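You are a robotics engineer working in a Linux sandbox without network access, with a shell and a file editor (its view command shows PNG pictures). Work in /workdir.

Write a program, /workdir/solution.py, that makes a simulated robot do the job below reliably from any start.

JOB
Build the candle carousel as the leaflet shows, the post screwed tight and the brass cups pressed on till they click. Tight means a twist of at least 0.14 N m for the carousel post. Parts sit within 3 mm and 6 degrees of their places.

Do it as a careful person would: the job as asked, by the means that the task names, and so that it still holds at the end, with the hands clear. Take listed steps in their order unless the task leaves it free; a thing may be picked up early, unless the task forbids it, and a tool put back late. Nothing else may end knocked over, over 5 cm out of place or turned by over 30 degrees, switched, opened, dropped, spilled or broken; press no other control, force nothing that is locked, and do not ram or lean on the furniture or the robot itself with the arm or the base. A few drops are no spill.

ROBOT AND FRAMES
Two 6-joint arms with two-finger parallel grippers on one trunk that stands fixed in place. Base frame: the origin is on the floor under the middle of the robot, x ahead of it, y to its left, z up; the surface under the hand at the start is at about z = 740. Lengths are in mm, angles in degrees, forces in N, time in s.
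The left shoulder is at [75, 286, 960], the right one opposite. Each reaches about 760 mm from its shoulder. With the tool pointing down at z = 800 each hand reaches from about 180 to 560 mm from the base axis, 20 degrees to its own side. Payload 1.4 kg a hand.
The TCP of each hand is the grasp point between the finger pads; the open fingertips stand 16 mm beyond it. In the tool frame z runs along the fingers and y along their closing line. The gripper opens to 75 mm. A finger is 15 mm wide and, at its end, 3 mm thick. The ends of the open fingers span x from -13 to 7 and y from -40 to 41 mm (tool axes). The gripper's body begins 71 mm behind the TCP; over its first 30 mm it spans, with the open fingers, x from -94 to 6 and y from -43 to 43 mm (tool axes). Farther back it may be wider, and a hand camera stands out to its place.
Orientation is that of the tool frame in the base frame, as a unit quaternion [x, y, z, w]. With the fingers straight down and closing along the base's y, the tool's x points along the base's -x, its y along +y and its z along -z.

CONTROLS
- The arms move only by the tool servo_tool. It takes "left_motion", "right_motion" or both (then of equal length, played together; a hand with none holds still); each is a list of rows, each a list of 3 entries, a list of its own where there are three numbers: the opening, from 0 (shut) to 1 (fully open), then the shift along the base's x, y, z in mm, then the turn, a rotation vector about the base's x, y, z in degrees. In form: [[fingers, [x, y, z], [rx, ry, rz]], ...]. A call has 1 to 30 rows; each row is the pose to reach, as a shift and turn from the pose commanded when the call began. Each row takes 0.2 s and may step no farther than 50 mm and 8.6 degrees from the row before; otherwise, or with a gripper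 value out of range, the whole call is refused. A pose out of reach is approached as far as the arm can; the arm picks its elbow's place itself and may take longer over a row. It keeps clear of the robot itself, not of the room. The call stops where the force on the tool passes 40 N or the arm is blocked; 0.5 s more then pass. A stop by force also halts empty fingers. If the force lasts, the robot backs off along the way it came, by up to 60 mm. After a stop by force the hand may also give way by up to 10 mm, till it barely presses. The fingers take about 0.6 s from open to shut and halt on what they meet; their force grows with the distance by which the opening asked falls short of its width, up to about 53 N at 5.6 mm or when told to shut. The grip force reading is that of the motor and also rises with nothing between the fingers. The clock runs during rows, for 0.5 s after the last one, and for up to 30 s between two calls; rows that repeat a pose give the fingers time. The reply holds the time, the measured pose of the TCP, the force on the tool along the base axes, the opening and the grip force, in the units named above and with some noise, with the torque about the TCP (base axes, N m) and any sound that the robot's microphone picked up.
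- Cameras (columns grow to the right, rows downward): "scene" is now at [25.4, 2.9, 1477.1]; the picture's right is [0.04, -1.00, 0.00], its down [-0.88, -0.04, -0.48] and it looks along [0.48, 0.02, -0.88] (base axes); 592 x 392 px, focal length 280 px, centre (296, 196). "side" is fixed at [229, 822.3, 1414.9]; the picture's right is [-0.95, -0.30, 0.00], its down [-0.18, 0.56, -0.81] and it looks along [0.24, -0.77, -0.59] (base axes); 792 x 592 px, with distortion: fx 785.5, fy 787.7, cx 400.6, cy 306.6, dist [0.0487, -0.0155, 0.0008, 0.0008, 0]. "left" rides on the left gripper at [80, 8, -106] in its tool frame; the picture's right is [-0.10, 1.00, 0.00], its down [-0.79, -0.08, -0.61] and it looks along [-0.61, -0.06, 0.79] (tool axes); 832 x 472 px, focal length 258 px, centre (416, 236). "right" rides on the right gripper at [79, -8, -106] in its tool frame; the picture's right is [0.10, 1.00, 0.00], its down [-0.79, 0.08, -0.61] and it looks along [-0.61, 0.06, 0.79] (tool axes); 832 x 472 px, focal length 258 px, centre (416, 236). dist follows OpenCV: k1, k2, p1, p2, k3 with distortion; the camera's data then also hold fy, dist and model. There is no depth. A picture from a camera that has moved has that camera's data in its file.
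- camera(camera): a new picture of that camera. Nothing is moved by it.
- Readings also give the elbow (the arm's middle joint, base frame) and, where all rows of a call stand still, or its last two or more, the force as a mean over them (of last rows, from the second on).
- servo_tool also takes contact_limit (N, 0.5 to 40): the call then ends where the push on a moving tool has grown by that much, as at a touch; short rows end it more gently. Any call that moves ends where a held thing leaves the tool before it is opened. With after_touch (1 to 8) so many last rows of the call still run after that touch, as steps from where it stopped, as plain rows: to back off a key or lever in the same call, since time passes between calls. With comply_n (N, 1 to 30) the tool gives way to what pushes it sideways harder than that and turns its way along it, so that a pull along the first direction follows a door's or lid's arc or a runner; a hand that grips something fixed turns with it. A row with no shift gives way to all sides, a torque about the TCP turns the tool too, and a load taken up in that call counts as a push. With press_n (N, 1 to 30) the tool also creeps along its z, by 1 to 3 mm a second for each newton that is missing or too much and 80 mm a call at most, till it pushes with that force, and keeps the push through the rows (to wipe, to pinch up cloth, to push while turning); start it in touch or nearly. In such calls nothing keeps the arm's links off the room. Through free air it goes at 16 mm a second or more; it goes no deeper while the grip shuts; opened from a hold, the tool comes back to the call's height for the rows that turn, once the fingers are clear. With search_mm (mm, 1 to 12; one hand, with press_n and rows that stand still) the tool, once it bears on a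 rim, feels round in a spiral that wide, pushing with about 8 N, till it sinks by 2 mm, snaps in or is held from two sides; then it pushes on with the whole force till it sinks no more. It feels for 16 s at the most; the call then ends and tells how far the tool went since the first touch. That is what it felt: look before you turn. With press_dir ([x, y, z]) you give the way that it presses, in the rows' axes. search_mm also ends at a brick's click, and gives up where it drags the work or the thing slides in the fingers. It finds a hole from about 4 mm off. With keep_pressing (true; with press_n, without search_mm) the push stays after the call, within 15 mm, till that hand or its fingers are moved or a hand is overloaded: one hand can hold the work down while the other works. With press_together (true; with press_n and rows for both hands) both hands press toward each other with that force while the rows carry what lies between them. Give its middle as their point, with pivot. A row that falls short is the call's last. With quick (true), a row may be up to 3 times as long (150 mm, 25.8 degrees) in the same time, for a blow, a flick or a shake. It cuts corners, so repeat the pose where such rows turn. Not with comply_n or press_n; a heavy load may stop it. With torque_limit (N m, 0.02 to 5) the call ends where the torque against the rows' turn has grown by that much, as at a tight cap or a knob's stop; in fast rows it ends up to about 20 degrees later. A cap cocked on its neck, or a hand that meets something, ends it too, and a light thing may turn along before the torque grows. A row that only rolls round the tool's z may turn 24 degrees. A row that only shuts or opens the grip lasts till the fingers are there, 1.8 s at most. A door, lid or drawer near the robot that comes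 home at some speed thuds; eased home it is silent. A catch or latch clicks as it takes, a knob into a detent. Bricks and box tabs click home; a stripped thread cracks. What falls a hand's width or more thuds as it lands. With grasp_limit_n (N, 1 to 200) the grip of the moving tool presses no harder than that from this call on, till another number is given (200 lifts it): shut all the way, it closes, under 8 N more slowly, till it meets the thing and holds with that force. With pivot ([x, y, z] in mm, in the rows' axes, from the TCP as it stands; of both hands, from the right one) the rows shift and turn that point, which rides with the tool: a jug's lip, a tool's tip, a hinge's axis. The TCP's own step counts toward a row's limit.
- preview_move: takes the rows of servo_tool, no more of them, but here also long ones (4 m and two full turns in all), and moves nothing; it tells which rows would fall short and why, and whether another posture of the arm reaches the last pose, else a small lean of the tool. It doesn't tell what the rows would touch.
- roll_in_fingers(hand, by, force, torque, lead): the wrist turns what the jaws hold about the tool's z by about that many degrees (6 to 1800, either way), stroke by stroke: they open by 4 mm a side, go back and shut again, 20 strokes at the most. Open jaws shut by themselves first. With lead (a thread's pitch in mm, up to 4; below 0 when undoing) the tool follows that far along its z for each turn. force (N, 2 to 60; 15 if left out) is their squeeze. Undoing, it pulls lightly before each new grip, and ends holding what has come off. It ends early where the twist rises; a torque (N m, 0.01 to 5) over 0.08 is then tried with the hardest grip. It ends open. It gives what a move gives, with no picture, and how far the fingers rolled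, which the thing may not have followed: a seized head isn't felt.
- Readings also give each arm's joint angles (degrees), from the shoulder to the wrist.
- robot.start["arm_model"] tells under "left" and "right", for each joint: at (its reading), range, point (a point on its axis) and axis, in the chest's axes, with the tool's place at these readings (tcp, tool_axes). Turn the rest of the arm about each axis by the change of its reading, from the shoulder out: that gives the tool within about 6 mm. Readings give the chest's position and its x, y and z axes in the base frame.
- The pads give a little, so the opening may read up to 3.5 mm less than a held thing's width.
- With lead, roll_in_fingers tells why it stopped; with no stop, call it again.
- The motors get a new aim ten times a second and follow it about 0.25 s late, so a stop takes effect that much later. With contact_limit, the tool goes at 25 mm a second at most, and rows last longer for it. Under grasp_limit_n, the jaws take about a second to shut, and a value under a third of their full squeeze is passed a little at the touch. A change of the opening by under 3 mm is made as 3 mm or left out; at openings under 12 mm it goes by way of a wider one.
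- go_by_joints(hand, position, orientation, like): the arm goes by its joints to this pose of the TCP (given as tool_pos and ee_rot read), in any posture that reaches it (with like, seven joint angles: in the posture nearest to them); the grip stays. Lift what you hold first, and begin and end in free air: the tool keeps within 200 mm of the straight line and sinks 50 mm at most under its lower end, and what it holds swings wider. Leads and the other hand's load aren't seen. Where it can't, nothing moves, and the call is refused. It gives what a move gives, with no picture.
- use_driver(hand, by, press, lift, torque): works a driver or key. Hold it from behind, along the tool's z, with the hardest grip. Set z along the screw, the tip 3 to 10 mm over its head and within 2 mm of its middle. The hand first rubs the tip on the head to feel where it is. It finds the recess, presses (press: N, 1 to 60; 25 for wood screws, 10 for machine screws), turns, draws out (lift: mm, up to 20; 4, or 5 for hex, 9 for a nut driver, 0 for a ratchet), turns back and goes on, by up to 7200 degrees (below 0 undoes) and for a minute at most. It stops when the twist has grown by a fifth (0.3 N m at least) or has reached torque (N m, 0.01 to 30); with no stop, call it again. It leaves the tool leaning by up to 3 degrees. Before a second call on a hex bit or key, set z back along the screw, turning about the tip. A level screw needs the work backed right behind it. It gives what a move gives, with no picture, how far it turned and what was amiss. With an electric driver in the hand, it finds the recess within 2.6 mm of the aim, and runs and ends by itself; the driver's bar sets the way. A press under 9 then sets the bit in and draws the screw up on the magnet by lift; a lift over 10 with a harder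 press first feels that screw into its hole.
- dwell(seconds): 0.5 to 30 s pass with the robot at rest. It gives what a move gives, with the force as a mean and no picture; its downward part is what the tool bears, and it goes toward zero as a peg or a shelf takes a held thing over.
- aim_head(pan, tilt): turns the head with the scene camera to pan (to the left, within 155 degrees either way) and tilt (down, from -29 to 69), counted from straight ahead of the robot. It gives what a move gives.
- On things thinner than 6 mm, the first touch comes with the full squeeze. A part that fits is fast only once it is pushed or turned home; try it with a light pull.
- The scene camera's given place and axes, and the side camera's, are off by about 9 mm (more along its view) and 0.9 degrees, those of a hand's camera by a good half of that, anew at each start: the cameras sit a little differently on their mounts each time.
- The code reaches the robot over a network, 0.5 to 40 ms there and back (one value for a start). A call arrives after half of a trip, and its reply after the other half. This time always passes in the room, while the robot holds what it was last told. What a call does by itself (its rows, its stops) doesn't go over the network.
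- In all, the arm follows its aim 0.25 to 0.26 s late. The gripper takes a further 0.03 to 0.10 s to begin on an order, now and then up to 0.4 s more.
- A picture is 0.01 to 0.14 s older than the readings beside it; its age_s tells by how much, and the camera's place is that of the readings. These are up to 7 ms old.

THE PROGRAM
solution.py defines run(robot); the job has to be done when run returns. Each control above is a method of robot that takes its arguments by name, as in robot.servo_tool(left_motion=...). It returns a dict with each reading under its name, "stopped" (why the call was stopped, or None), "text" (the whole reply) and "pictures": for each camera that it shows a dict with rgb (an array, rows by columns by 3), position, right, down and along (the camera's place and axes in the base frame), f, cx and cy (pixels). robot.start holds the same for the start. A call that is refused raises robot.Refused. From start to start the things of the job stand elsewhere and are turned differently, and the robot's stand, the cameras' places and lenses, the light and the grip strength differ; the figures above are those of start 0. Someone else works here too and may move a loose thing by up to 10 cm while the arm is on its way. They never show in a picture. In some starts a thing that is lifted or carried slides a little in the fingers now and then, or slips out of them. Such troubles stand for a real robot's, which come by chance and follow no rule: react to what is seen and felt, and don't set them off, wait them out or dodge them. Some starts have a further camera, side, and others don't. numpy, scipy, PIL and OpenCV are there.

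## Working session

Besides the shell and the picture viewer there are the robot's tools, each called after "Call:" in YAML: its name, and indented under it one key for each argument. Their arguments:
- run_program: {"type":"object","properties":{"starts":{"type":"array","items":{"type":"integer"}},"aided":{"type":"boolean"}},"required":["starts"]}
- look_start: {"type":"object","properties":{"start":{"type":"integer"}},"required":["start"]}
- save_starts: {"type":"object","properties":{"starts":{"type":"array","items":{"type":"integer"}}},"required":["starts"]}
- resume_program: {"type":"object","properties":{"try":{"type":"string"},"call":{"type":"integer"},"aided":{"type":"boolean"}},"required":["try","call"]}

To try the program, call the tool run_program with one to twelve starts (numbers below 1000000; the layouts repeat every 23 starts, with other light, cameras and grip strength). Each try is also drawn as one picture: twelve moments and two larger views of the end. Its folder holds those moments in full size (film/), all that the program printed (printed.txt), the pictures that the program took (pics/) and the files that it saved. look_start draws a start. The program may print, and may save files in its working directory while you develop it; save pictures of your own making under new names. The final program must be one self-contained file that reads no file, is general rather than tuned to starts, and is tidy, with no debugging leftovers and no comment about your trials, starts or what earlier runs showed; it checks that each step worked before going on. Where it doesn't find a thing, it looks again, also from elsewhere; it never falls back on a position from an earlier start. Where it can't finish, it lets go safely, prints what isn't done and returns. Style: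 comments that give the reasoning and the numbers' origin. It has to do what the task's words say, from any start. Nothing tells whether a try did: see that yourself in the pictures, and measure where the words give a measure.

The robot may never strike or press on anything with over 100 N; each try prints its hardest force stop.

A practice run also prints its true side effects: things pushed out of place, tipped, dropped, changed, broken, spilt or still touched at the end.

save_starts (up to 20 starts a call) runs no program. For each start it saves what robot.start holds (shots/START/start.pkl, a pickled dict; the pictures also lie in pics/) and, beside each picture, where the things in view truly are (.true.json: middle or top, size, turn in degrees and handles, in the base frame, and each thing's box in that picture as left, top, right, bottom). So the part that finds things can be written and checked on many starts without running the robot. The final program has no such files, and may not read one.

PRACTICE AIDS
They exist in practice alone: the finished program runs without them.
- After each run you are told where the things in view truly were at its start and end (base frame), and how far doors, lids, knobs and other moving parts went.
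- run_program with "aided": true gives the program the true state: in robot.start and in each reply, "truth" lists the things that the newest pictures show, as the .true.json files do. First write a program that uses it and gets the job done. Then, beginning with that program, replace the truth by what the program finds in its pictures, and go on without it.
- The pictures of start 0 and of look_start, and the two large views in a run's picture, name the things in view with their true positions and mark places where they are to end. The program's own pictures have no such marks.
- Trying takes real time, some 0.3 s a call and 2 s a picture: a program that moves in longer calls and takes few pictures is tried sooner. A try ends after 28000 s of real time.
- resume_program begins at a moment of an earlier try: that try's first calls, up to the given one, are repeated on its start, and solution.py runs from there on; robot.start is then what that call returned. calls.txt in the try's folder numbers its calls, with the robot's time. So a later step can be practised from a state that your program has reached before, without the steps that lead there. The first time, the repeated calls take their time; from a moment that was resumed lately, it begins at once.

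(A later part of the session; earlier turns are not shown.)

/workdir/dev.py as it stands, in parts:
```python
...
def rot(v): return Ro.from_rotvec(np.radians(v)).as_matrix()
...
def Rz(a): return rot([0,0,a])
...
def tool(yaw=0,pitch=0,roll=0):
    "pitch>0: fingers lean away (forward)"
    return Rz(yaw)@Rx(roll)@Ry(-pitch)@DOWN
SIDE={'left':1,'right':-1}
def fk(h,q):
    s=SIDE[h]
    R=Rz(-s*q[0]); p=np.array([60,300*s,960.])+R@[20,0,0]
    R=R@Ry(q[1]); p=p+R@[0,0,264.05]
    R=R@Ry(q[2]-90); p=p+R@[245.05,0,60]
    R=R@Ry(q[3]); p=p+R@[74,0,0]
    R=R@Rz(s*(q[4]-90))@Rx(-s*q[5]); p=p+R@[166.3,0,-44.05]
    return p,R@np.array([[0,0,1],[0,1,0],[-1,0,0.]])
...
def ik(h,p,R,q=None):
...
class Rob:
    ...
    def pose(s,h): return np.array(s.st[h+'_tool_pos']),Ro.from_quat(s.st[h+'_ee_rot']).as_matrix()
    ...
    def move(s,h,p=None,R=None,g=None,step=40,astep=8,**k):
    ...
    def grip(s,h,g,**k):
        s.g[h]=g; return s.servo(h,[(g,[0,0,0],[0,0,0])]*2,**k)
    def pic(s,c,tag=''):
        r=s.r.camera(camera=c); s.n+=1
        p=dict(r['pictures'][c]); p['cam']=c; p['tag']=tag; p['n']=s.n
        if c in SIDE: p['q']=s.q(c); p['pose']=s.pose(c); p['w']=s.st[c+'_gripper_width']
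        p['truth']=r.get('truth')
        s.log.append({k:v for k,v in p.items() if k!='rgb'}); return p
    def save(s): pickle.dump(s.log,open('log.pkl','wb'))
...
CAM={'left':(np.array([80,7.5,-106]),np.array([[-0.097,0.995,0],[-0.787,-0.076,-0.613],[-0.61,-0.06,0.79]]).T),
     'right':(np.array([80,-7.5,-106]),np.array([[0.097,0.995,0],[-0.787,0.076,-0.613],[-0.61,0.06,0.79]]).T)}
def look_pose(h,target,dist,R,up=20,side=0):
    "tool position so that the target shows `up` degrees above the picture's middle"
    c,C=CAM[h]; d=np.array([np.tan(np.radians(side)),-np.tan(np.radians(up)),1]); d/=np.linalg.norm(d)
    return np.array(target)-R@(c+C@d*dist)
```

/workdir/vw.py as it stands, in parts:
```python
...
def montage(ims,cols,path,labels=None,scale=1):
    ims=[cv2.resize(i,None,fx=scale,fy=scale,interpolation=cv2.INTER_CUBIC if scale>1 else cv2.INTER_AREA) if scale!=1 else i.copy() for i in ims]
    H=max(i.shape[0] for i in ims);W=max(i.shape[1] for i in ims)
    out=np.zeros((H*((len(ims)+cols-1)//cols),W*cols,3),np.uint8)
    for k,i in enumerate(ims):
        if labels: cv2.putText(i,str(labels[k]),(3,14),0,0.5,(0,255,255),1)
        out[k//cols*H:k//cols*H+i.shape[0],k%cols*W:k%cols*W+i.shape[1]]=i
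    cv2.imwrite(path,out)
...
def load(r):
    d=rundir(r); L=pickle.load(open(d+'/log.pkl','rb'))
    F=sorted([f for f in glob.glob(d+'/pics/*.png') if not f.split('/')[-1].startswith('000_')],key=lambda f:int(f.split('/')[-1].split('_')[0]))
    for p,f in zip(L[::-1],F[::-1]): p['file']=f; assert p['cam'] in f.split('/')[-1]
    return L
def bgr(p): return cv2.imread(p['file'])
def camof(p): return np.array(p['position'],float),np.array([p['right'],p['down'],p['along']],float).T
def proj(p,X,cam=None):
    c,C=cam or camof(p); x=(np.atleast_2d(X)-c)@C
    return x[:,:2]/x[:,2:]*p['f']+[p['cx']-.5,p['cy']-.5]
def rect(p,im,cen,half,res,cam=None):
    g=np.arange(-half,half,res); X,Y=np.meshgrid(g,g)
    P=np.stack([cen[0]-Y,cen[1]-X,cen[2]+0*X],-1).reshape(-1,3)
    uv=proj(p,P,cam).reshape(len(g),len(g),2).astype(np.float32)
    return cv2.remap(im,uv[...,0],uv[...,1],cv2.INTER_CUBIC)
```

View /workdir/v/a.png

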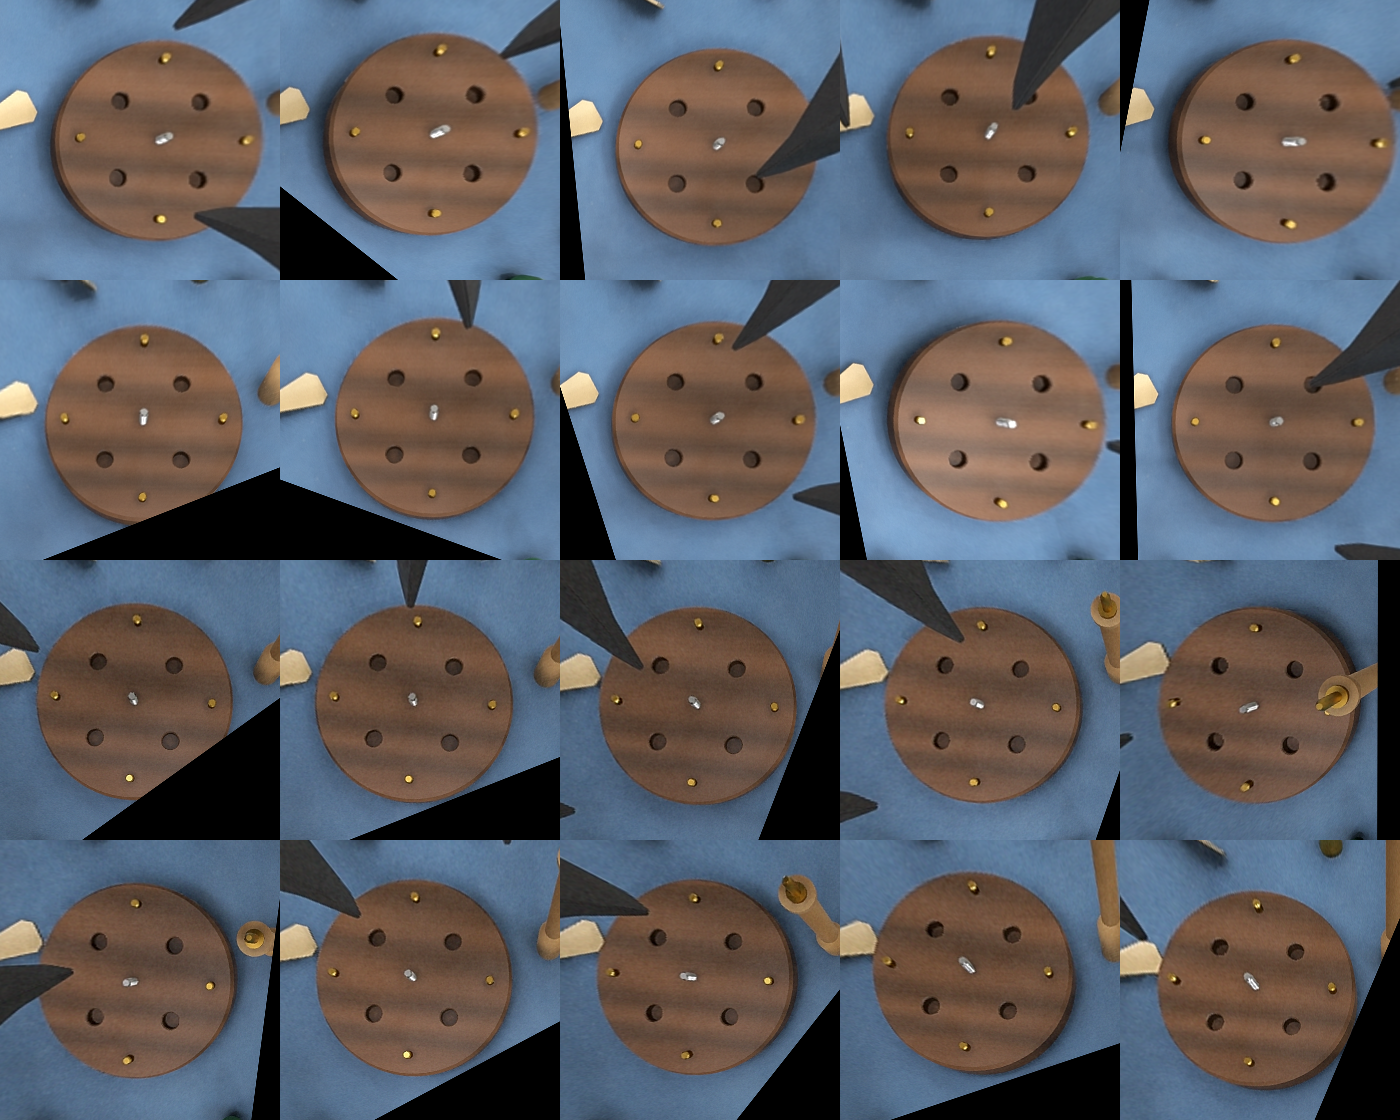

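```bash
cd /workdir; cat > fit0.py <<'E'
from vw import *
from dev import *
from scipy.optimize import least_squares
from scipy.ndimage import gaussian_filter1d
def samp(F,uv): 
    uv=uv.astype(np.float32); return cv2.remap(F,uv[...,0],uv[...,1],cv2.INTER_CUBIC,borderMode=cv2.BORDER_REPLICATE)
def search(F,uv,n,L):
    s=np.arange(-L-2,L+2.01,.5); t=n[:,::-1]*[1,-1]
    pr=sum(samp(F,uv[:,None]+s[None,:,None]*n[:,None]+k*t[:,None]) for k in (-.8,0,.8))/3
    g=-gaussian_filter1d(pr,1.4,axis=1,order=1)*2
    k=np.argmax(g[:,4:-4],1)+4; i=np.arange(len(k)); a,b,c=g[i,k-1],g[i,k],g[i,k+1]
    d=np.clip(.5*(a-c)/np.minimum(a-2*b+c,-1e-9),-1,1)
    ok=(b>=a)&(b>=c)&(uv[:,0]>3)&(uv[:,1]>3)&(uv[:,0]<F.shape[1]-4)&(uv[:,1]<F.shape[0]-4)
    return s[k]+.5*d,b*ok
def basemodel(G,c):
    zt,Rr,rh,Rh,Rb=G
    a=np.radians(np.arange(0,360,4.)); u=np.stack([np.cos(a),np.sin(a),0*a],1)
    far=((c-u*Rr)*u).sum(1)<0
    return far,u
def basepts(G,far):
    zt,Rr,rh,Rh,Rb=G
    a=np.radians(np.arange(0,360,4.)); u=np.stack([np.cos(a),np.sin(a),0*a],1)
    X=[np.where(far[:,None],u*Rr+[0,0,zt],u*Rb)];N=[u];K=[0*a]
    a=np.radians(np.arange(0,360,18.)); u=np.stack([np.cos(a),np.sin(a),0*a],1)
    for k in range(4):
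        X.append(Rz(45+90*k)@[Rh,0,zt]+u*rh);N.append(u);K.append(0*a+1)
    return np.vstack(X),np.vstack(N),np.hstack(K)
def mv(cam,x): # rotate about the origin
    Q=rot(x[3:]); return Q@cam[0]+x[:3],Q@cam[1]
def fitbase(p,G,cen):
    im=bgr(p); f=im.astype(np.float32); F=[f[...,2]-f[...,0],-f[...,2]]
    c,C=camof(p); cam=(c-cen,C)
    r=rect(p,im,[0,0,G[0]],150,1,cam).astype(np.float32)
    d=np.log(r[...,2]+10); d=cv2.GaussianBlur(d,(0,0),9)-cv2.GaussianBlur(d,(0,0),4); d*= (r[...,2]>r[...,0]*1.1)
    w=(r[...,2]>r[...,0]*1.2).astype(np.float32)-(r[...,0]>r[...,2]*1.2)
    k=cv2.circle(-np.ones((221,221),np.float32),(110,110),100,1,-1); sc=cv2.matchTemplate(w,k,cv2.TM_CCORR); y,x=np.unravel_index(sc.argmax(),sc.shape)
    best=max((sum(d[int(y+110+dy-55*np.cos(np.radians(t+45+90*k))),int(x+110+dx-55*np.sin(np.radians(t+45+90*k)))] for k in range(4)),t,dx,dy) for t in range(-14,15,2) for dx in range(-10,11,2) for dy in range(-10,11,2))
    o=np.array([40-y-best[3],40-x-best[2],0.]); Q=Rz(-best[1]); cam=(Q@(cam[0]-o),Q@cam[1])
    for L in (6,4,3,2,2):
        far,_=basemodel(G,cam[0]); X,N,K=basepts(G,far)
        uv=proj(p,X,cam); t=proj(p,X+np.cross([0,0,1],N)*.1,cam)-uv; n=t[:,::-1]*[1,-1]; n/=np.linalg.norm(n,axis=1)[:,None]
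        n*=np.sign(((proj(p,X+N*.1,cam)-uv)*n).sum(1))[:,None]
        d=np.zeros(len(X));s=d.copy()
        for k in (0,1): d[K==k],s[K==k]=search(F[k],uv[K==k],n[K==k],L)
        inside=samp(F[0],(uv-n*(3-6*K)[:,None])[None])[0]
        ok=(s>4)&(inside>8); e=uv+n*d[:,None]
        res=lambda x:((proj(p,X,mv(cam,x))-e)*n).sum(1)[ok]
        S=least_squares(res,np.zeros(6),loss='cauchy',f_scale=L/6); cam=mv(cam,S.x)
    return cam,(far,e,n,ok),np.median(np.abs(S.fun))
if __name__=='__main__':
    B=[p for p in load(4) if p['tag']=='base']; cen=np.array([450,-5,740.])
    G=np.array([18,100,9,55,100.]); 
    for it in range(3):
        out=[fitbase(p,G,cen) for p in B]
        good=[i for i,o in enumerate(out) if o[2]<.4]
        print(np.array([o[2] for o in out]))
        # geometry with the poses eliminated
        A=[];b=[]
        for i in good:
            cam,(far,e,n,ok),_=out[i]
            f=lambda x:((proj(B[i],basepts(G+x[6:],far)[0],mv(cam,x[:6]))-e)*n).sum(1)[ok]
            r=f(np.zeros(11)); J=np.array([(f(d*.01)-r)/.01 for d in np.eye(11)]).T; w=1/np.sqrt(1+(r/.3)**2); J*=w[:,None]; r=r*w
            Pp=np.eye(len(r))-J[:,:6]@np.linalg.pinv(J[:,:6]); A.append(Pp@J[:,[6,8,9,10]]); b.append(Pp@r)
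        G[[0,2,3,4]]-=np.linalg.lstsq(np.vstack(A),np.hstack(b),rcond=None)[0]; print(G)
    pickle.dump([(B[i],out[i][0][0]+cen,out[i][0][1]) for i in good],open('v/poses4.pkl','wb'))
    ims=[]
    for i in (1,2,31,35):
        cam,(far,e,n,ok),_=out[i]; uv=proj(B[i],basepts(G,far)[0],cam); x0,y0=np.maximum(uv.mean(0).astype(int)-120,0)
        im=cv2.resize(bgr(B[i])[y0:y0+240,x0:x0+240],None,fx=3,fy=3,interpolation=cv2.INTER_CUBIC)
        for u in uv: cv2.circle(im,tuple(np.round((u-[x0,y0])*3+1).astype(int)),1,(0,255,0),-1)
        ims.append(im)
    montage(ims[1:3],2,'v/a.png')
E
time python3 fit0.py
```

```text
[0.17 0.22 0.17 0.17 0.3  0.23 0.24 0.26 0.28 0.2  0.19 0.2  0.26 0.19 0.23 0.29 0.28 0.28 0.27 0.25 0.27 0.19 0.31 0.21 0.3  0.2  0.25 0.2  0.2  0.24 0.2
 0.19 0.23 0.2  0.25 0.24 0.21 0.23 0.22 0.25 0.18 0.21 0.25 0.19 0.18 0.22 0.21 0.2  0.19 0.21 0.21 0.23 0.2  0.21 0.22 0.21 0.25 0.24 0.23 0.2 ]
[ 18.13 100.     8.85  54.81 100.  ]
[0.16 0.21 0.2  0.18 0.27 0.21 0.19 0.2  0.24 0.17 0.16 0.18 0.26 0.15 0.22 0.27 0.24 0.27 0.23 0.21 0.26 0.2  0.28 0.2  0.24 0.19 0.23 0.17 0.17 0.24 0.14
 0.15 0.2  0.16 0.22 0.2  0.19 0.18 0.21 0.21 0.14 0.18 0.23 0.15 0.16 0.19 0.19 0.16 0.19 0.18 0.18 0.16 0.16 0.2  0.18 0.18 0.22 0.19 0.19 0.17]
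[ 18.23 100.     8.79  54.74 100.01]
[0.14 0.2  0.22 0.17 0.24 0.18 0.18 0.18 0.21 0.16 0.15 0.17 0.24 0.14 0.2  0.23 0.25 0.25 0.22 0.19 0.21 0.2  0.24 0.18 0.21 0.19 0.21 0.16 0.16 0.23 0.13
 0.14 0.2  0.16 0.2  0.18 0.2  0.17 0.2  0.22 0.14 0.17 0.21 0.16 0.15 0.19 0.19 0.16 0.19 0.16 0.17 0.14 0.15 0.19 0.18 0.18 0.2  0.19 0.17 0.19]
[ 18.3  100.     8.76  54.72 100.02]
real	0m15.723s
user	0m28.536s
sys	0m0.972s
```

View /workdir/v/a.png

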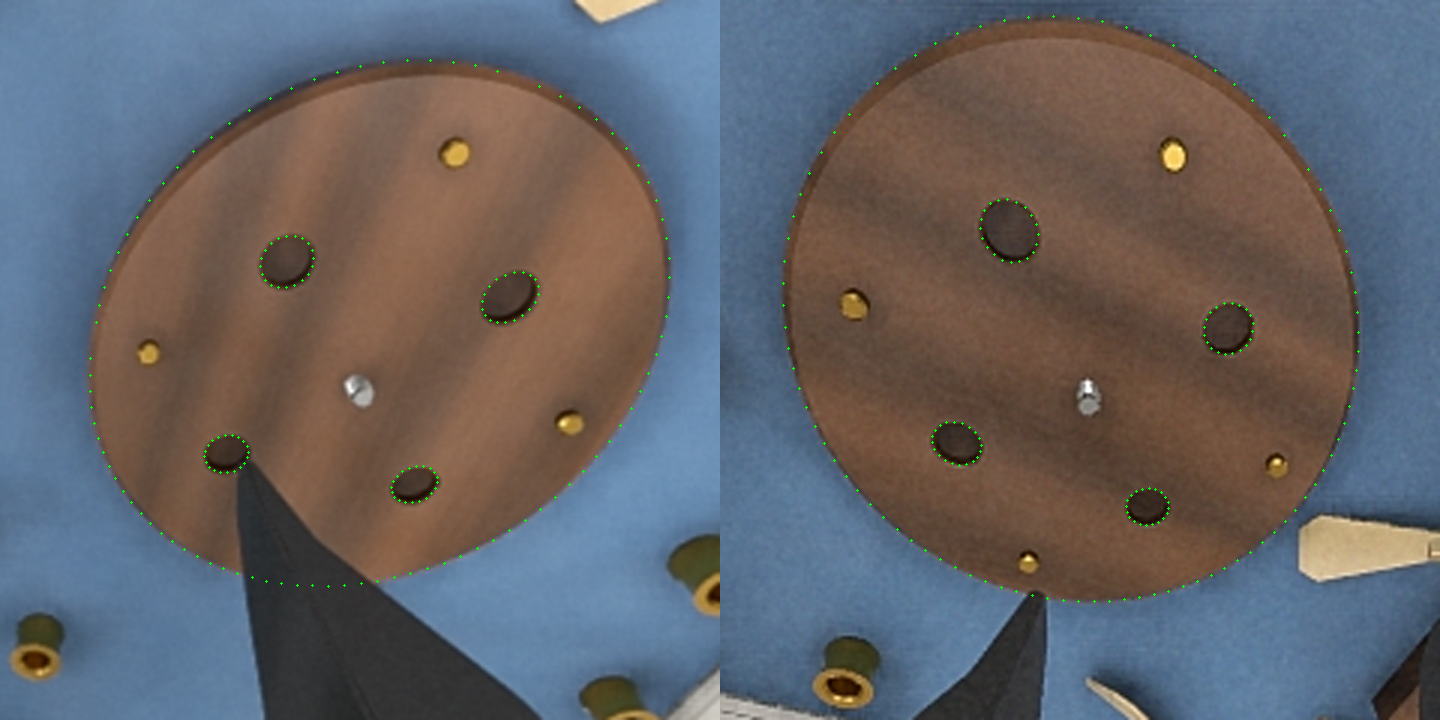

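```bash
cd /workdir; cat > fit1.py <<'E'
from fit0 import *
B=[p for p in load(4) if p['tag']=='base']; cen=np.array([450,-5,740.])
G=np.array([18.2,100,8.8,54.75,100.])
try: out=pickle.load(open('v/out4.pkl','rb'))
except: out=[fitbase(p,G,cen) for p in B]; pickle.dump(out,open('v/out4.pkl','wb'))
def chain(h,q,geo=None):
    s=SIDE[h]; O=[];A=[]; g=np.zeros((6,6)) if geo is None else geo
    R=np.eye(3); p=np.array([60,300*s,960.])
    L=[[0,0,0],[20,0,0],[0,0,264.05],[245.05,0,60],[74,0,0],[0,0,0]]
    ax=np.array([[0,0,-s],[0,1,0],[0,1,0],[0,1,0],[0,0,s],[-s,0,0.]]); q0=[0,0,90,0,90,0]
    for i in range(6):
        p=p+R@(L[i]+g[i,:3]); R=R@rot(g[i,3:]); O.append(p);A.append(R@ax[i]); R=R@rot(ax[i]*(q[i]-q0[i]))
    return p+R@[166.3,0,-44.05],R@np.array([[0,0,1],[0,1,0],[-1,0,0.]]),np.array(O),np.array(A)
def grav(h,q):
    p,R,O,A=chain(h,q)
    M=[(1,(O[1]+O[2])/2,1.4),(2,(O[2]+O[3])/2,1.0),(3,(O[3]+O[4])/2,.45),(4,O[4]+R[:,2]*20,.4),(5,O[4]+R[:,2]*75+R[:,0]*8,.75)]
    return np.array([sum(np.cross(c-O[j],[0,0,-9.81e-3*m])@A[j] for k,c,m in M if k>=j) for j in range(6)])
for h in SIDE:
    I=[i for i,p in enumerate(B) if p['cam']==h]; Q=np.array([B[i]['q'] for i in I]); T=np.array([grav(h,q) for q in Q]); D=np.sign(np.diff(Q,axis=0,prepend=Q[:1]))
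    print(h,'torque',T.mean(0),T.std(0))
    def cams(x):
        o=[]
        for k,i in enumerate(I):
            p,R,_,_=chain(h,Q[k]+x[:6]+x[15:21]*T[k]+x[21:27]*D[k]+x[27:33]*np.tanh(T[k]/.05),x[33:69].reshape(6,6))
            p0,R0,_,_=chain(h,Q[k]); c,C=camof(B[i]); c=R0.T@(c-p0); C=R0.T@C
            c=p+R@(c+x[6:9]); C=R@rot(x[9:12])@C
            o.append((Rz(x[14])@(c-cen-[x[12],x[13],0]),Rz(x[14])@C))
        return o
    sig=np.r_[[3]*6,[3]*3,[.4]*3,.4,.4,.4,[1]*6,[.5]*6,[.5]*6,([1]*3+[.3]*3)*6]
    PTS={i:basepts(G,out[i][1][0])[0] for i in I}
    for name,idx in [('offsets',range(15)),('+sag',range(21)),('+sag+dir',range(27)),('+sag+play',list(range(21))+list(range(27,33))),('+sag+geo',list(range(21))+list(range(33,69))),('all',range(69))]:
        idx=list(idx)
        def full(y): x=np.zeros(69); x[idx]=y; return x
        def res(y):
            return np.hstack([((proj(B[i],PTS[i],c)-out[i][1][1])*out[i][1][2]).sum(1)[out[i][1][3]]/3 for i,c in zip(I,cams(full(y)))]+[.3*y/sig[idx]])
        S=least_squares(res,np.zeros(len(idx)),loss='soft_l1',f_scale=.3,max_nfev=15); x=full(S.x)
        e=np.array([np.r_[(c[1].T@c[0]-out[i][0][1].T@out[i][0][0]),rv(c[1]@out[i][0][1].T)] for i,c in zip(I,cams(x))])
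        print(name,'med px %.2f'%(3*np.median(np.abs(S.fun))),'rms',e.std(0)); print('    off',x[:6],'cam',x[6:12],'base',x[12:15],'sag',x[15:21],'dir',x[21:27],'play',x[27:33])
E
export OMP_NUM_THREADS=1; time python3 fit1.py
```

```text
left torque [ 0.    9.96  5.42  0.29  0.01 -0.  ] [0.   1.29 0.19 0.21 0.12 0.01]
offsets med px 0.63 rms [1.11 0.75 0.76 0.39 0.32 0.27]
    off [ 0.09 -0.11  1.28 -0.8   1.59  0.97] cam [  1.4   -0.11 -11.65   0.17   1.04  -0.28] base [-0.72  0.29 -0.36] sag [0. 0. 0. 0. 0. 0.] dir [0. 0. 0. 0. 0. 0.] play [0. 0. 0. 0. 0. 0.]
+sag med px 0.59 rms [0.93 0.75 0.96 0.4  0.33 0.29]
    off [ 0.13 -0.96 -0.37 -0.11  1.47  1.02] cam [ 3.14  0.14 -5.47  0.21  0.74 -0.32] base [-1.96  0.36 -0.37] sag [ 0.    0.01  0.29  0.1   1.89 24.7 ] dir [0. 0. 0. 0. 0. 0.] play [0. 0. 0. 0. 0. 0.]
+sag+dir med px 0.51 rms [0.82 0.7  0.74 0.42 0.35 0.22]
    off [-0.06 -0.98  0.71 -0.33  1.43  0.9 ] cam [ 2.33 -0.16 -5.31  0.24  0.9  -0.35] base [ 0.01 -0.05 -0.46] sag [0.   0.03 0.05 0.51 1.6  9.97] dir [-0.08 -0.06 -0.03 -0.03 -0.06 -0.17] play [0. 0. 0. 0. 0. 0.]
+sag+play med px 0.58 rms [0.93 0.75 0.96 0.39 0.33 0.3 ]
    off [ 0.13 -0.8  -0.35 -0.1   1.46  1.01] cam [ 3.28  0.12 -5.75  0.21  0.73 -0.33] base [-1.88  0.35 -0.37] sag [0.   0.01 0.27 0.08 1.34 0.12] dir [0. 0. 0. 0. 0. 0.] play [-0.   -0.02 -0.01  0.    0.07  1.37]
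+sag+geo med px 0.53 rms [0.85 0.75 0.99 0.33 0.32 0.32]
    off [ 0.87 -0.7  -0.62  0.38  1.28  0.97] cam [ 2.64 -0.06 -8.04  0.16  0.79 -0.17] base [ 0.02 -0.03 -0.12] sag [-0.    0.03  0.24  0.09  1.26 19.64] dir [0. 0. 0. 0. 0. 0.] play [0. 0. 0. 0. 0. 0.]
all med px 0.44 rms [0.59 0.73 0.73 0.33 0.29 0.24]
    off [ 1.2  -1.24  0.95 -0.15  2.15  0.83] cam [ 2.59 -0.13 -3.11  0.29  0.86 -0.28] base [ 0.03 -0.16 -0.22] sag [-0.    0.12  0.1   0.64  2.78  0.12] dir [-0.1  -0.07 -0.04 -0.03 -0.09 -0.28] play [ 0.   -0.03  0.03  0.04 -0.16  0.83]
right torque [ 0.   10.27  5.43  0.29 -0.    0.  ] [0.   1.48 0.19 0.23 0.09 0.01]
offsets med px 0.51 rms [0.76 0.66 0.82 0.33 0.35 0.23]
    off [-0.6   0.31  0.94 -0.67 -1.16 -2.77] cam [  3.99  -6.11 -11.62  -0.11  -0.52  -0.2 ] base [-2.14 -0.33  0.46] sag [0. 0. 0. 0. 0. 0.] dir [0. 0. 0. 0. 0. 0.] play [0. 0. 0. 0. 0. 0.]
+sag med px 0.48 rms [0.72 0.63 0.75 0.29 0.36 0.23]
    off [-0.51 -1.85  3.23 -0.63 -1.2  -2.95] cam [ 3.91 -5.7  -5.41 -0.09 -0.42 -0.12] base [-4.32 -0.37  0.26] sag [ 0.    0.08 -0.28  0.81  1.76  7.3 ] dir [0. 0. 0. 0. 0. 0.] play [0. 0. 0. 0. 0. 0.]
+sag+dir med px 0.41 rms [0.58 0.5  0.63 0.3  0.4  0.15]
    off [-0.73 -1.33  3.54 -0.94 -1.19 -3.03] cam [ 2.21 -5.74 -6.23 -0.18 -0.16 -0.04] base [-0.72 -0.26  0.5 ] sag [-0.    0.05 -0.37  0.7   1.12  5.4 ] dir [-0.09 -0.03  0.02 -0.02 -0.09 -0.11] play [0. 0. 0. 0. 0. 0.]
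+sag+play med px 0.48 rms [0.74 0.61 0.74 0.28 0.36 0.23]
    off [-0.49 -1.74  3.34 -0.7  -1.18 -3.04] cam [ 3.91 -5.68 -5.71 -0.11 -0.42 -0.06] base [-4.23 -0.37  0.23] sag [-0.    0.08 -0.31  0.77  1.71  0.1 ] dir [0. 0. 0. 0. 0. 0.] play [ 0.   -0.04  0.06  0.03 -0.01  0.79]
+sag+geo med px 0.40 rms [0.65 0.57 0.66 0.19 0.27 0.27]
    off [-1.32 -0.4   1.57 -0.43 -2.04 -2.53] cam [ 3.98 -6.17 -2.03 -0.24 -0.37 -0.04] base [ 0.22  0.16 -0.04] sag [0.   0.1  0.01 0.83 2.69 3.93] dir [0. 0. 0. 0. 0. 0.] play [0. 0. 0. 0. 0. 0.]
all med px 0.35 rms [0.55 0.39 0.56 0.21 0.27 0.24]
    off [-1.94 -1.18  3.78 -0.67 -2.68 -3.86] cam [ 3.02 -6.35 -2.07 -0.32 -0.23 -0.08] base [0.19 0.17 0.14] sag [-0.    0.12 -0.28  1.23  2.98  0.11] dir [-0.08 -0.04  0.02  0.   -0.11 -0.16] play [ 0.   -0.04  0.08 -0.07 -0.11  0.99]
real	1m0.421s
user	1m0.018s
sys	0m0.372s
```

```bash
cd /workdir; python3 -c "
from vw import *
P=pickle.load(open('v/poses4.pkl','rb'))
ims=[]
for i in (3,30,31,1):
    p,c,C=P[i]; im=rect(p,bgr(p),[450,-100,740],260,.8,(c,C))
    for x in range(200,720,50): cv2.line(im,(0,int((710-x)/.8)),(8,int((710-x)/.8)),(0,255,255)); cv2.putText(im,str(x),(9,int((710-x)/.8)+4),0,.35,(0,255,255))
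    for y in range(-350,160,50): cv2.line(im,(int((160-y)/.8),0),(int((160-y)/.8),8),(0,255,255)); cv2.putText(im,str(y),(int((160-y)/.8)-10,20),0,.35,(0,255,255))
    ims.append(im); print(c)
montage([ims[0],ims[2]],2,'v/a.png')
"
```

```text
[ 281.30668392  107.5945281  1012.52166864]
[ 354.52589475  -59.60180877 1000.17558898]
[ 326.47191758  -49.01330538 1038.16584511]
[363.07054925 199.56532832 979.52892833]
```

View /workdir/v/a.png

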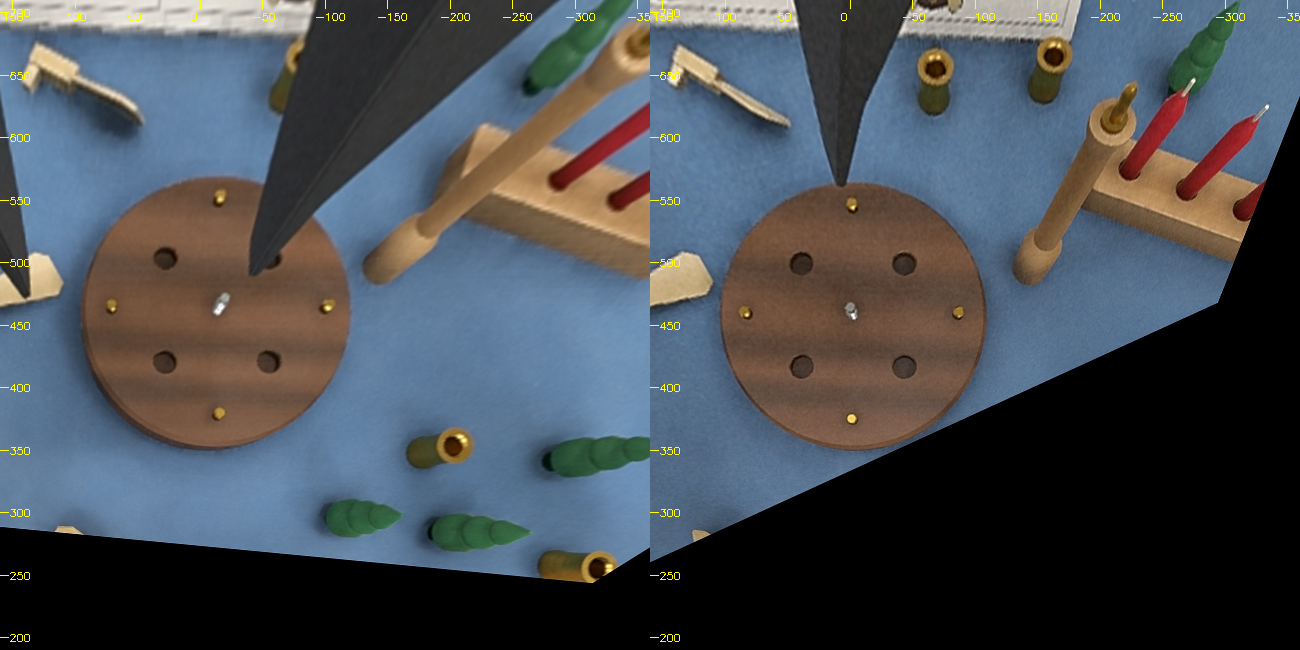

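```bash
cd /workdir; cat >> dev.py <<'E'
def chain(h,q):
    s=SIDE[h]; O=[];A=[]
    R=np.eye(3); p=np.array([60,300*s,960.])
    L=[[0,0,0],[20,0,0],[0,0,264.05],[245.05,0,60],[74,0,0],[0,0,0]]
    ax=np.array([[0,0,-s],[0,1,0],[0,1,0],[0,1,0],[0,0,s],[-s,0,0.]]); q0=[0,0,90,0,90,0]
    for i in range(6):
        p=p+R@L[i]; O.append(p);A.append(R@ax[i]); R=R@rot(ax[i]*(q[i]-q0[i]))
    return p+R@[166.3,0,-44.05],R@np.array([[0,0,1],[0,1,0],[-1,0,0.]]),np.array(O),np.array(A)
def grav(h,q):
    p,R,O,A=chain(h,q)
    M=[(1,(O[1]+O[2])/2,1.4),(2,(O[2]+O[3])/2,1.0),(3,(O[3]+O[4])/2,.45),(4,O[4]+R[:,2]*20,.4),(5,O[4]+R[:,2]*75+R[:,0]*8,.75)]
    return np.array([sum(np.cross(c-O[j],[0,0,-9.81e-3*m])@A[j] for k,c,m in M if k>=j) for j in range(6)])
OFF0={'left':([-0.06,-0.98,0.71,-0.33,1.43,0.9],[0,0.03,0.05,0.51,1.6,9.97]),'right':([-0.73,-1.33,3.54,-0.94,-1.19,-3.03],[0,0.05,-0.37,0.7,1.12,5.4])}
def cgo(b,h,p,R,fine=1,**k):
    q,m=ik(h,np.array(p,float),R)
    if m<1: print('unreachable',h,p,m,q); return False
    q=q-OFF0[h][0]-OFF0[h][1]*grav(h,q)
    for i in range(fine): b.move(h,*fk(h,q),**k)
    return True
E
cat > solution.py <<'E'
import sys; sys.path.insert(0,'/workdir')
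from dev import *
def run(robot):
  b=Rob(robot)
  try:
    park={'left':[230,400,960],'right':[230,-400,960]}
    b.move('left',park['left'],tool()); b.move('right',park['right'],tool())
    def close(h,tg,yaw,pitch,dist,up,tag,zs=900,side=0):
        R=tool(yaw,pitch); p=look_pose(h,tg,dist,R,up,side); print(tag,p,p+R@CAM[h][0])
        if ik(h,p,R)[1]<1: print('skip'); return
        cgo(b,h,[p[0],p[1],zs],R); cgo(b,h,p,R,2); b.pic(h,tag); cgo(b,h,[p[0],p[1],zs],R)
    h='left'
    for yaw,pitch in [(-100,25),(-40,25),(30,25),(85,25),(0,0)]: close(h,[290,250,750],yaw,pitch,95,28 if pitch else 33,'vane',860)
    close(h,[422,332,765],-10,20,80,30,'hub',870); close(h,[422,332,760],-20,42,80,15,'hub',870)
    close(h,[450,75,760],-50,35,75,25,'base'); close(h,[410,30,760],-35,40,80,15,'base'); close(h,[370,-5,760],-40,40,65,22,'base')
    def show(h,o,tag):
        s=SIDE[h]
        cgo(b,h,[400,s*60,960],tool(-s*45,30)); b.pic(h,tag+'held')
        R=tool(s*55,35); cgo(b,o,[330,-s*330,960],R)
        tg=np.array([400,s*20,960]); cgo(b,h,tg,tool(-s*70,80))
        R=tool(s*45,55); p=look_pose(o,tg,190,R,15,-s*-0+ s*40); print('show',p); cgo(b,o,p,R); b.pic(o,tag+'under'); b.pic(h,tag+'held')
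        cgo(b,o,[330,-s*330,960],R); cgo(b,h,[400,s*60,960],tool(-s*45,30))
    def pick(h,o,p,yaw,pitch,tag,F=20,g=.6):
        R=tool(yaw,pitch); b.g[h]=g
        cgo(b,h,[p[0],p[1],940],R); cgo(b,h,np.array(p)+[0,0,40],R); b.pic(h,tag+'pre'); cgo(b,h,p,R,2); b.pic(h,tag+'at')
        b.grip(h,0,grasp_limit_n=F); b.show(h,tag); b.pic(h,tag+'grip'); P,Rr=b.pose(h)
        cgo(b,h,[p[0],p[1],950],R); show(h,o,tag); b.show(h,tag)
        cgo(b,h,[p[0],p[1],950],R); b.move(h,P+[0,0,40],Rr); b.move(h,P+[0,0,10],Rr); b.move(h,P,Rr); b.grip(h,g); cgo(b,h,[p[0],p[1],940],R)
    pick('left','right',[422,332,762],5,15,'hub',g=1)
    cgo(b,'left',park['left'],tool(-30,20))
    h='right'
    close(h,[297,-108,768],100,35,90,20,'tree'); close(h,[348,-177,755],60,20,85,30,'cup')
    close(h,[495,-144,850],20,40,90,10,'posttop',940)
    pick(h,'left',[348,-177,760],30,20,'cup'); pick(h,'left',[297,-108,765],60,20,'tree',F=10); pick(h,'left',[495,-144,820],25,20,'post'); pick(h,'left',[528,-295,800],-19,20,'candle',F=10,g=.4)
  finally: b.save()
E
```

```text
(no output)
```

Call:
run_program:
  starts: [0]

```text
start 0: the program ran to its end; ended at 210 s after 188 calls; force stops 2, the hardest at 40 N; side effects: none; picture: runs/005_start0/film.png
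truly, at the start (base frame, mm): carousel base middle [450.0, -5.0, 757.0], turned -90.0 degrees; red taper candle middle [557.0, -210.0, 785.0], turned -109.0 degrees; wax fir tree middle [638.0, -260.0, 768.0], turned -90.0 degrees; red taper candle middle [543.0, -253.0, 785.0], turned -109.0 degrees; wax fir tree middle [297.0, -108.0, 768.0], turned -113.0 degrees; red taper candle middle [528.0, -295.0, 785.0], turned -109.0 degrees; wax fir tree middle [343.0, -280.0, 768.0], turned -18.0 degrees; red taper candle middle [513.0, -338.0, 785.0], turned -109.0 degrees; wax fir tree middle [286.0, -190.0, 768.0], turned 25.0 degrees; rotor hub middle [422.0, 332.0, 755.0], turned -119.0 degrees; rotor vane middle [468.0, 157.0, 746.0], turned -61.0 degrees; rotor vane middle [612.0, 233.0, 750.0], turned 79.0 degrees; rotor vane middle [264.0, 71.0, 750.0], turned 62.0 degrees; rotor vane middle [290.0, 250.0, 750.0], turned 170.0 degrees; rotor vane middle [623.0, 94.0, 750.0], turned -125.0 degrees; rotor vane middle [577.0, 379.0, 750.0], turned 65.0 degrees
truly, at the end (base frame, mm): carousel base middle [450.0, -5.0, 757.0], turned -90.0 degrees; red taper candle middle [559.0, -206.0, 785.0], turned -110.0 degrees; wax fir tree middle [638.0, -260.0, 768.0], turned -90.0 degrees; red taper candle middle [544.0, -249.0, 785.0], turned -110.0 degrees; wax fir tree middle [301.0, -111.0, 768.0], turned -115.0 degrees; red taper candle middle [529.0, -291.0, 785.0], turned -109.0 degrees; wax fir tree middle [343.0, -280.0, 768.0], turned -18.0 degrees; red taper candle middle [514.0, -333.0, 785.0], turned -109.0 degrees; wax fir tree middle [286.0, -190.0, 768.0], turned 25.0 degrees; rotor hub middle [425.0, 327.0, 755.0], turned -121.0 degrees; rotor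 vane middle [468.0, 157.0, 746.0], turned -61.0 degrees; rotor vane middle [612.0, 233.0, 750.0], turned 79.0 degrees; rotor vane middle [264.0, 71.0, 750.0], turned 62.0 degrees; rotor vane middle [290.0, 250.0, 750.0], turned 170.0 degrees; rotor vane middle [623.0, 94.0, 750.0], turned -125.0 degrees; rotor vane middle [577.0, 379.0, 750.0], turned 65.0 degrees
vane [273.26 188.8  765.79] [301.02 303.01 828.04]
vane [334.64 204.9  765.79] [249.6  286.05 828.04]
vane [347.65 276.52 765.79] [242.31 224.36 828.04]
vane [301.34 312.43 765.79] [283.65 196.23 828.04]
vane [362.12 243.35 738.66] [282.12 250.85 844.66]
STOP stopped in row 4 (left hand): the force on the tool passed its limit at 40 N (the readings are from after the stop); the commanded pose is now the measured one
hub [493.96 312.83 763.54] [385.52 339.57 835.79]
hub [475.1  307.95 768.92] [355.14 359.59 794.16]
STOP stopped in row 3 (left hand): the force on the tool passed its limit at 40 N (the readings are from after the stop); the commanded pose is now the measured one
base [491.08  16.97 769.48] [415.62 118.57 810.43]
base [455.29  -7.13 766.88] [353.58  73.25 796.66]
base [424.33 -58.08 766.82] [330.01  30.86 796.59]
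59 hub left 65.0 [425.4, 328.3, 759.5] F [1.8, 0.8, 0.0] M [-0.02, 0.02, 0.0] w 55.4 15.4 None
show [ 479.53  -66.2  1005.66]
70 hub left 79.4 [401.2, 56.6, 962.7] F [-1.7, 1.2, -2.0] M [0.0, -0.02, -0.01] w 55.4 16.2 None
tree [282.8  -54.89 781.55] [ 312.12 -178.    822.49]
cup [ 378.46 -111.61  757.96] [ 329.25 -211.86  830.21]
posttop [ 537.32 -125.01  854.35] [ 418.27 -176.32  884.13]
99 cup right 111.1 [355.6, -170.8, 760.2] F [-0.8, 0.0, 0.5] M [0.0, -0.03, -0.01] w 22.9 16.2 None
show [ 479.53   66.2  1005.66]
110 cup right 124.0 [400.1, -56.5, 960.3] F [-2.6, -3.4, -2.1] M [0.02, -0.06, -0.01] w 22.9 15.6 None
123 tree right 137.4 [302.5, -100.1, 764.7] F [-0.5, -0.1, 0.8] M [0.0, 0.01, -0.04] w 27.0 12.8 None
show [ 479.53   66.2  1005.66]
134 tree right 149.8 [400.8, -55.5, 960.7] F [1.9, 1.5, -0.3] M [-0.02, 0.03, 0.02] w 27.0 12.6 None
147 post right 164.0 [498.2, -137.4, 819.1] F [-2.7, -1.1, 0.1] M [-0.02, 0.0, -0.03] w 16.0 15.8 None
show [ 479.53   66.2  1005.66]
158 post right 176.5 [400.5, -56.4, 960.1] F [-4.0, -1.9, -2.3] M [0.02, -0.02, -0.03] w 16.0 15.9 None
171 candle right 189.4 [532.4, -291.3, 797.9] F [-1.1, 0.9, -1.1] M [0.0, 0.0, 0.05] w 13.3 6.3 None
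show [ 479.53   66.2  1005.66]
182 candle right 202.7 [399.2, -55.5, 960.3] F [2.5, 1.0, 0.3] M [0.0, 0.03, 0.04] w 13.3 7.0 None
```

```bash
cd /workdir; python3 -c "
from vw import *
L=load(5); print([(i,p['tag'],p['cam'][0]) for i,p in enumerate(L)])
f=lambda i:bgr(L[i])[0:260,216:616][::-1,::-1]
montage([f(i) for i in (0,1,2,3,5,6)],3,'v/a.png',None,1.6)
I=[i for i,p in enumerate(L) if p['tag'] in ('base','tree','cup','posttop')]
montage([f(i) for i in I],3,'v/b.png',None,1.6)
"
```

```text
[(0, 'vane', 'l'), (1, 'vane', 'l'), (2, 'vane', 'l'), (3, 'vane', 'l'), (4, 'vane', 'l'), (5, 'hub', 'l'), (6, 'hub', 'l'), (7, 'base', 'l'), (8, 'base', 'l'), (9, 'base', 'l'), (10, 'hubpre', 'l'), (11, 'hubat', 'l'), (12, 'hubgrip', 'l'), (13, 'hubheld', 'l'), (14, 'hubunder', 'r'), (15, 'hubheld', 'l'), (16, 'tree', 'r'), (17, 'cup', 'r'), (18, 'posttop', 'r'), (19, 'cuppre', 'r'), (20, 'cupat', 'r'), (21, 'cupgrip', 'r'), (22, 'cupheld', 'r'), (23, 'cupunder', 'l'), (24, 'cupheld', 'r'), (25, 'treepre', 'r'), (26, 'treeat', 'r'), (27, 'treegrip', 'r'), (28, 'treeheld', 'r'), (29, 'treeunder', 'l'), (30, 'treeheld', 'r'), (31, 'postpre', 'r'), (32, 'postat', 'r'), (33, 'postgrip', 'r'), (34, 'postheld', 'r'), (35, 'postunder', 'l'), (36, 'postheld', 'r'), (37, 'candlepre', 'r'), (38, 'candleat', 'r'), (39, 'candlegrip', 'r'), (40, 'candleheld', 'r'), (41, 'candleunder', 'l'), (42, 'candleheld', 'r')]
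```

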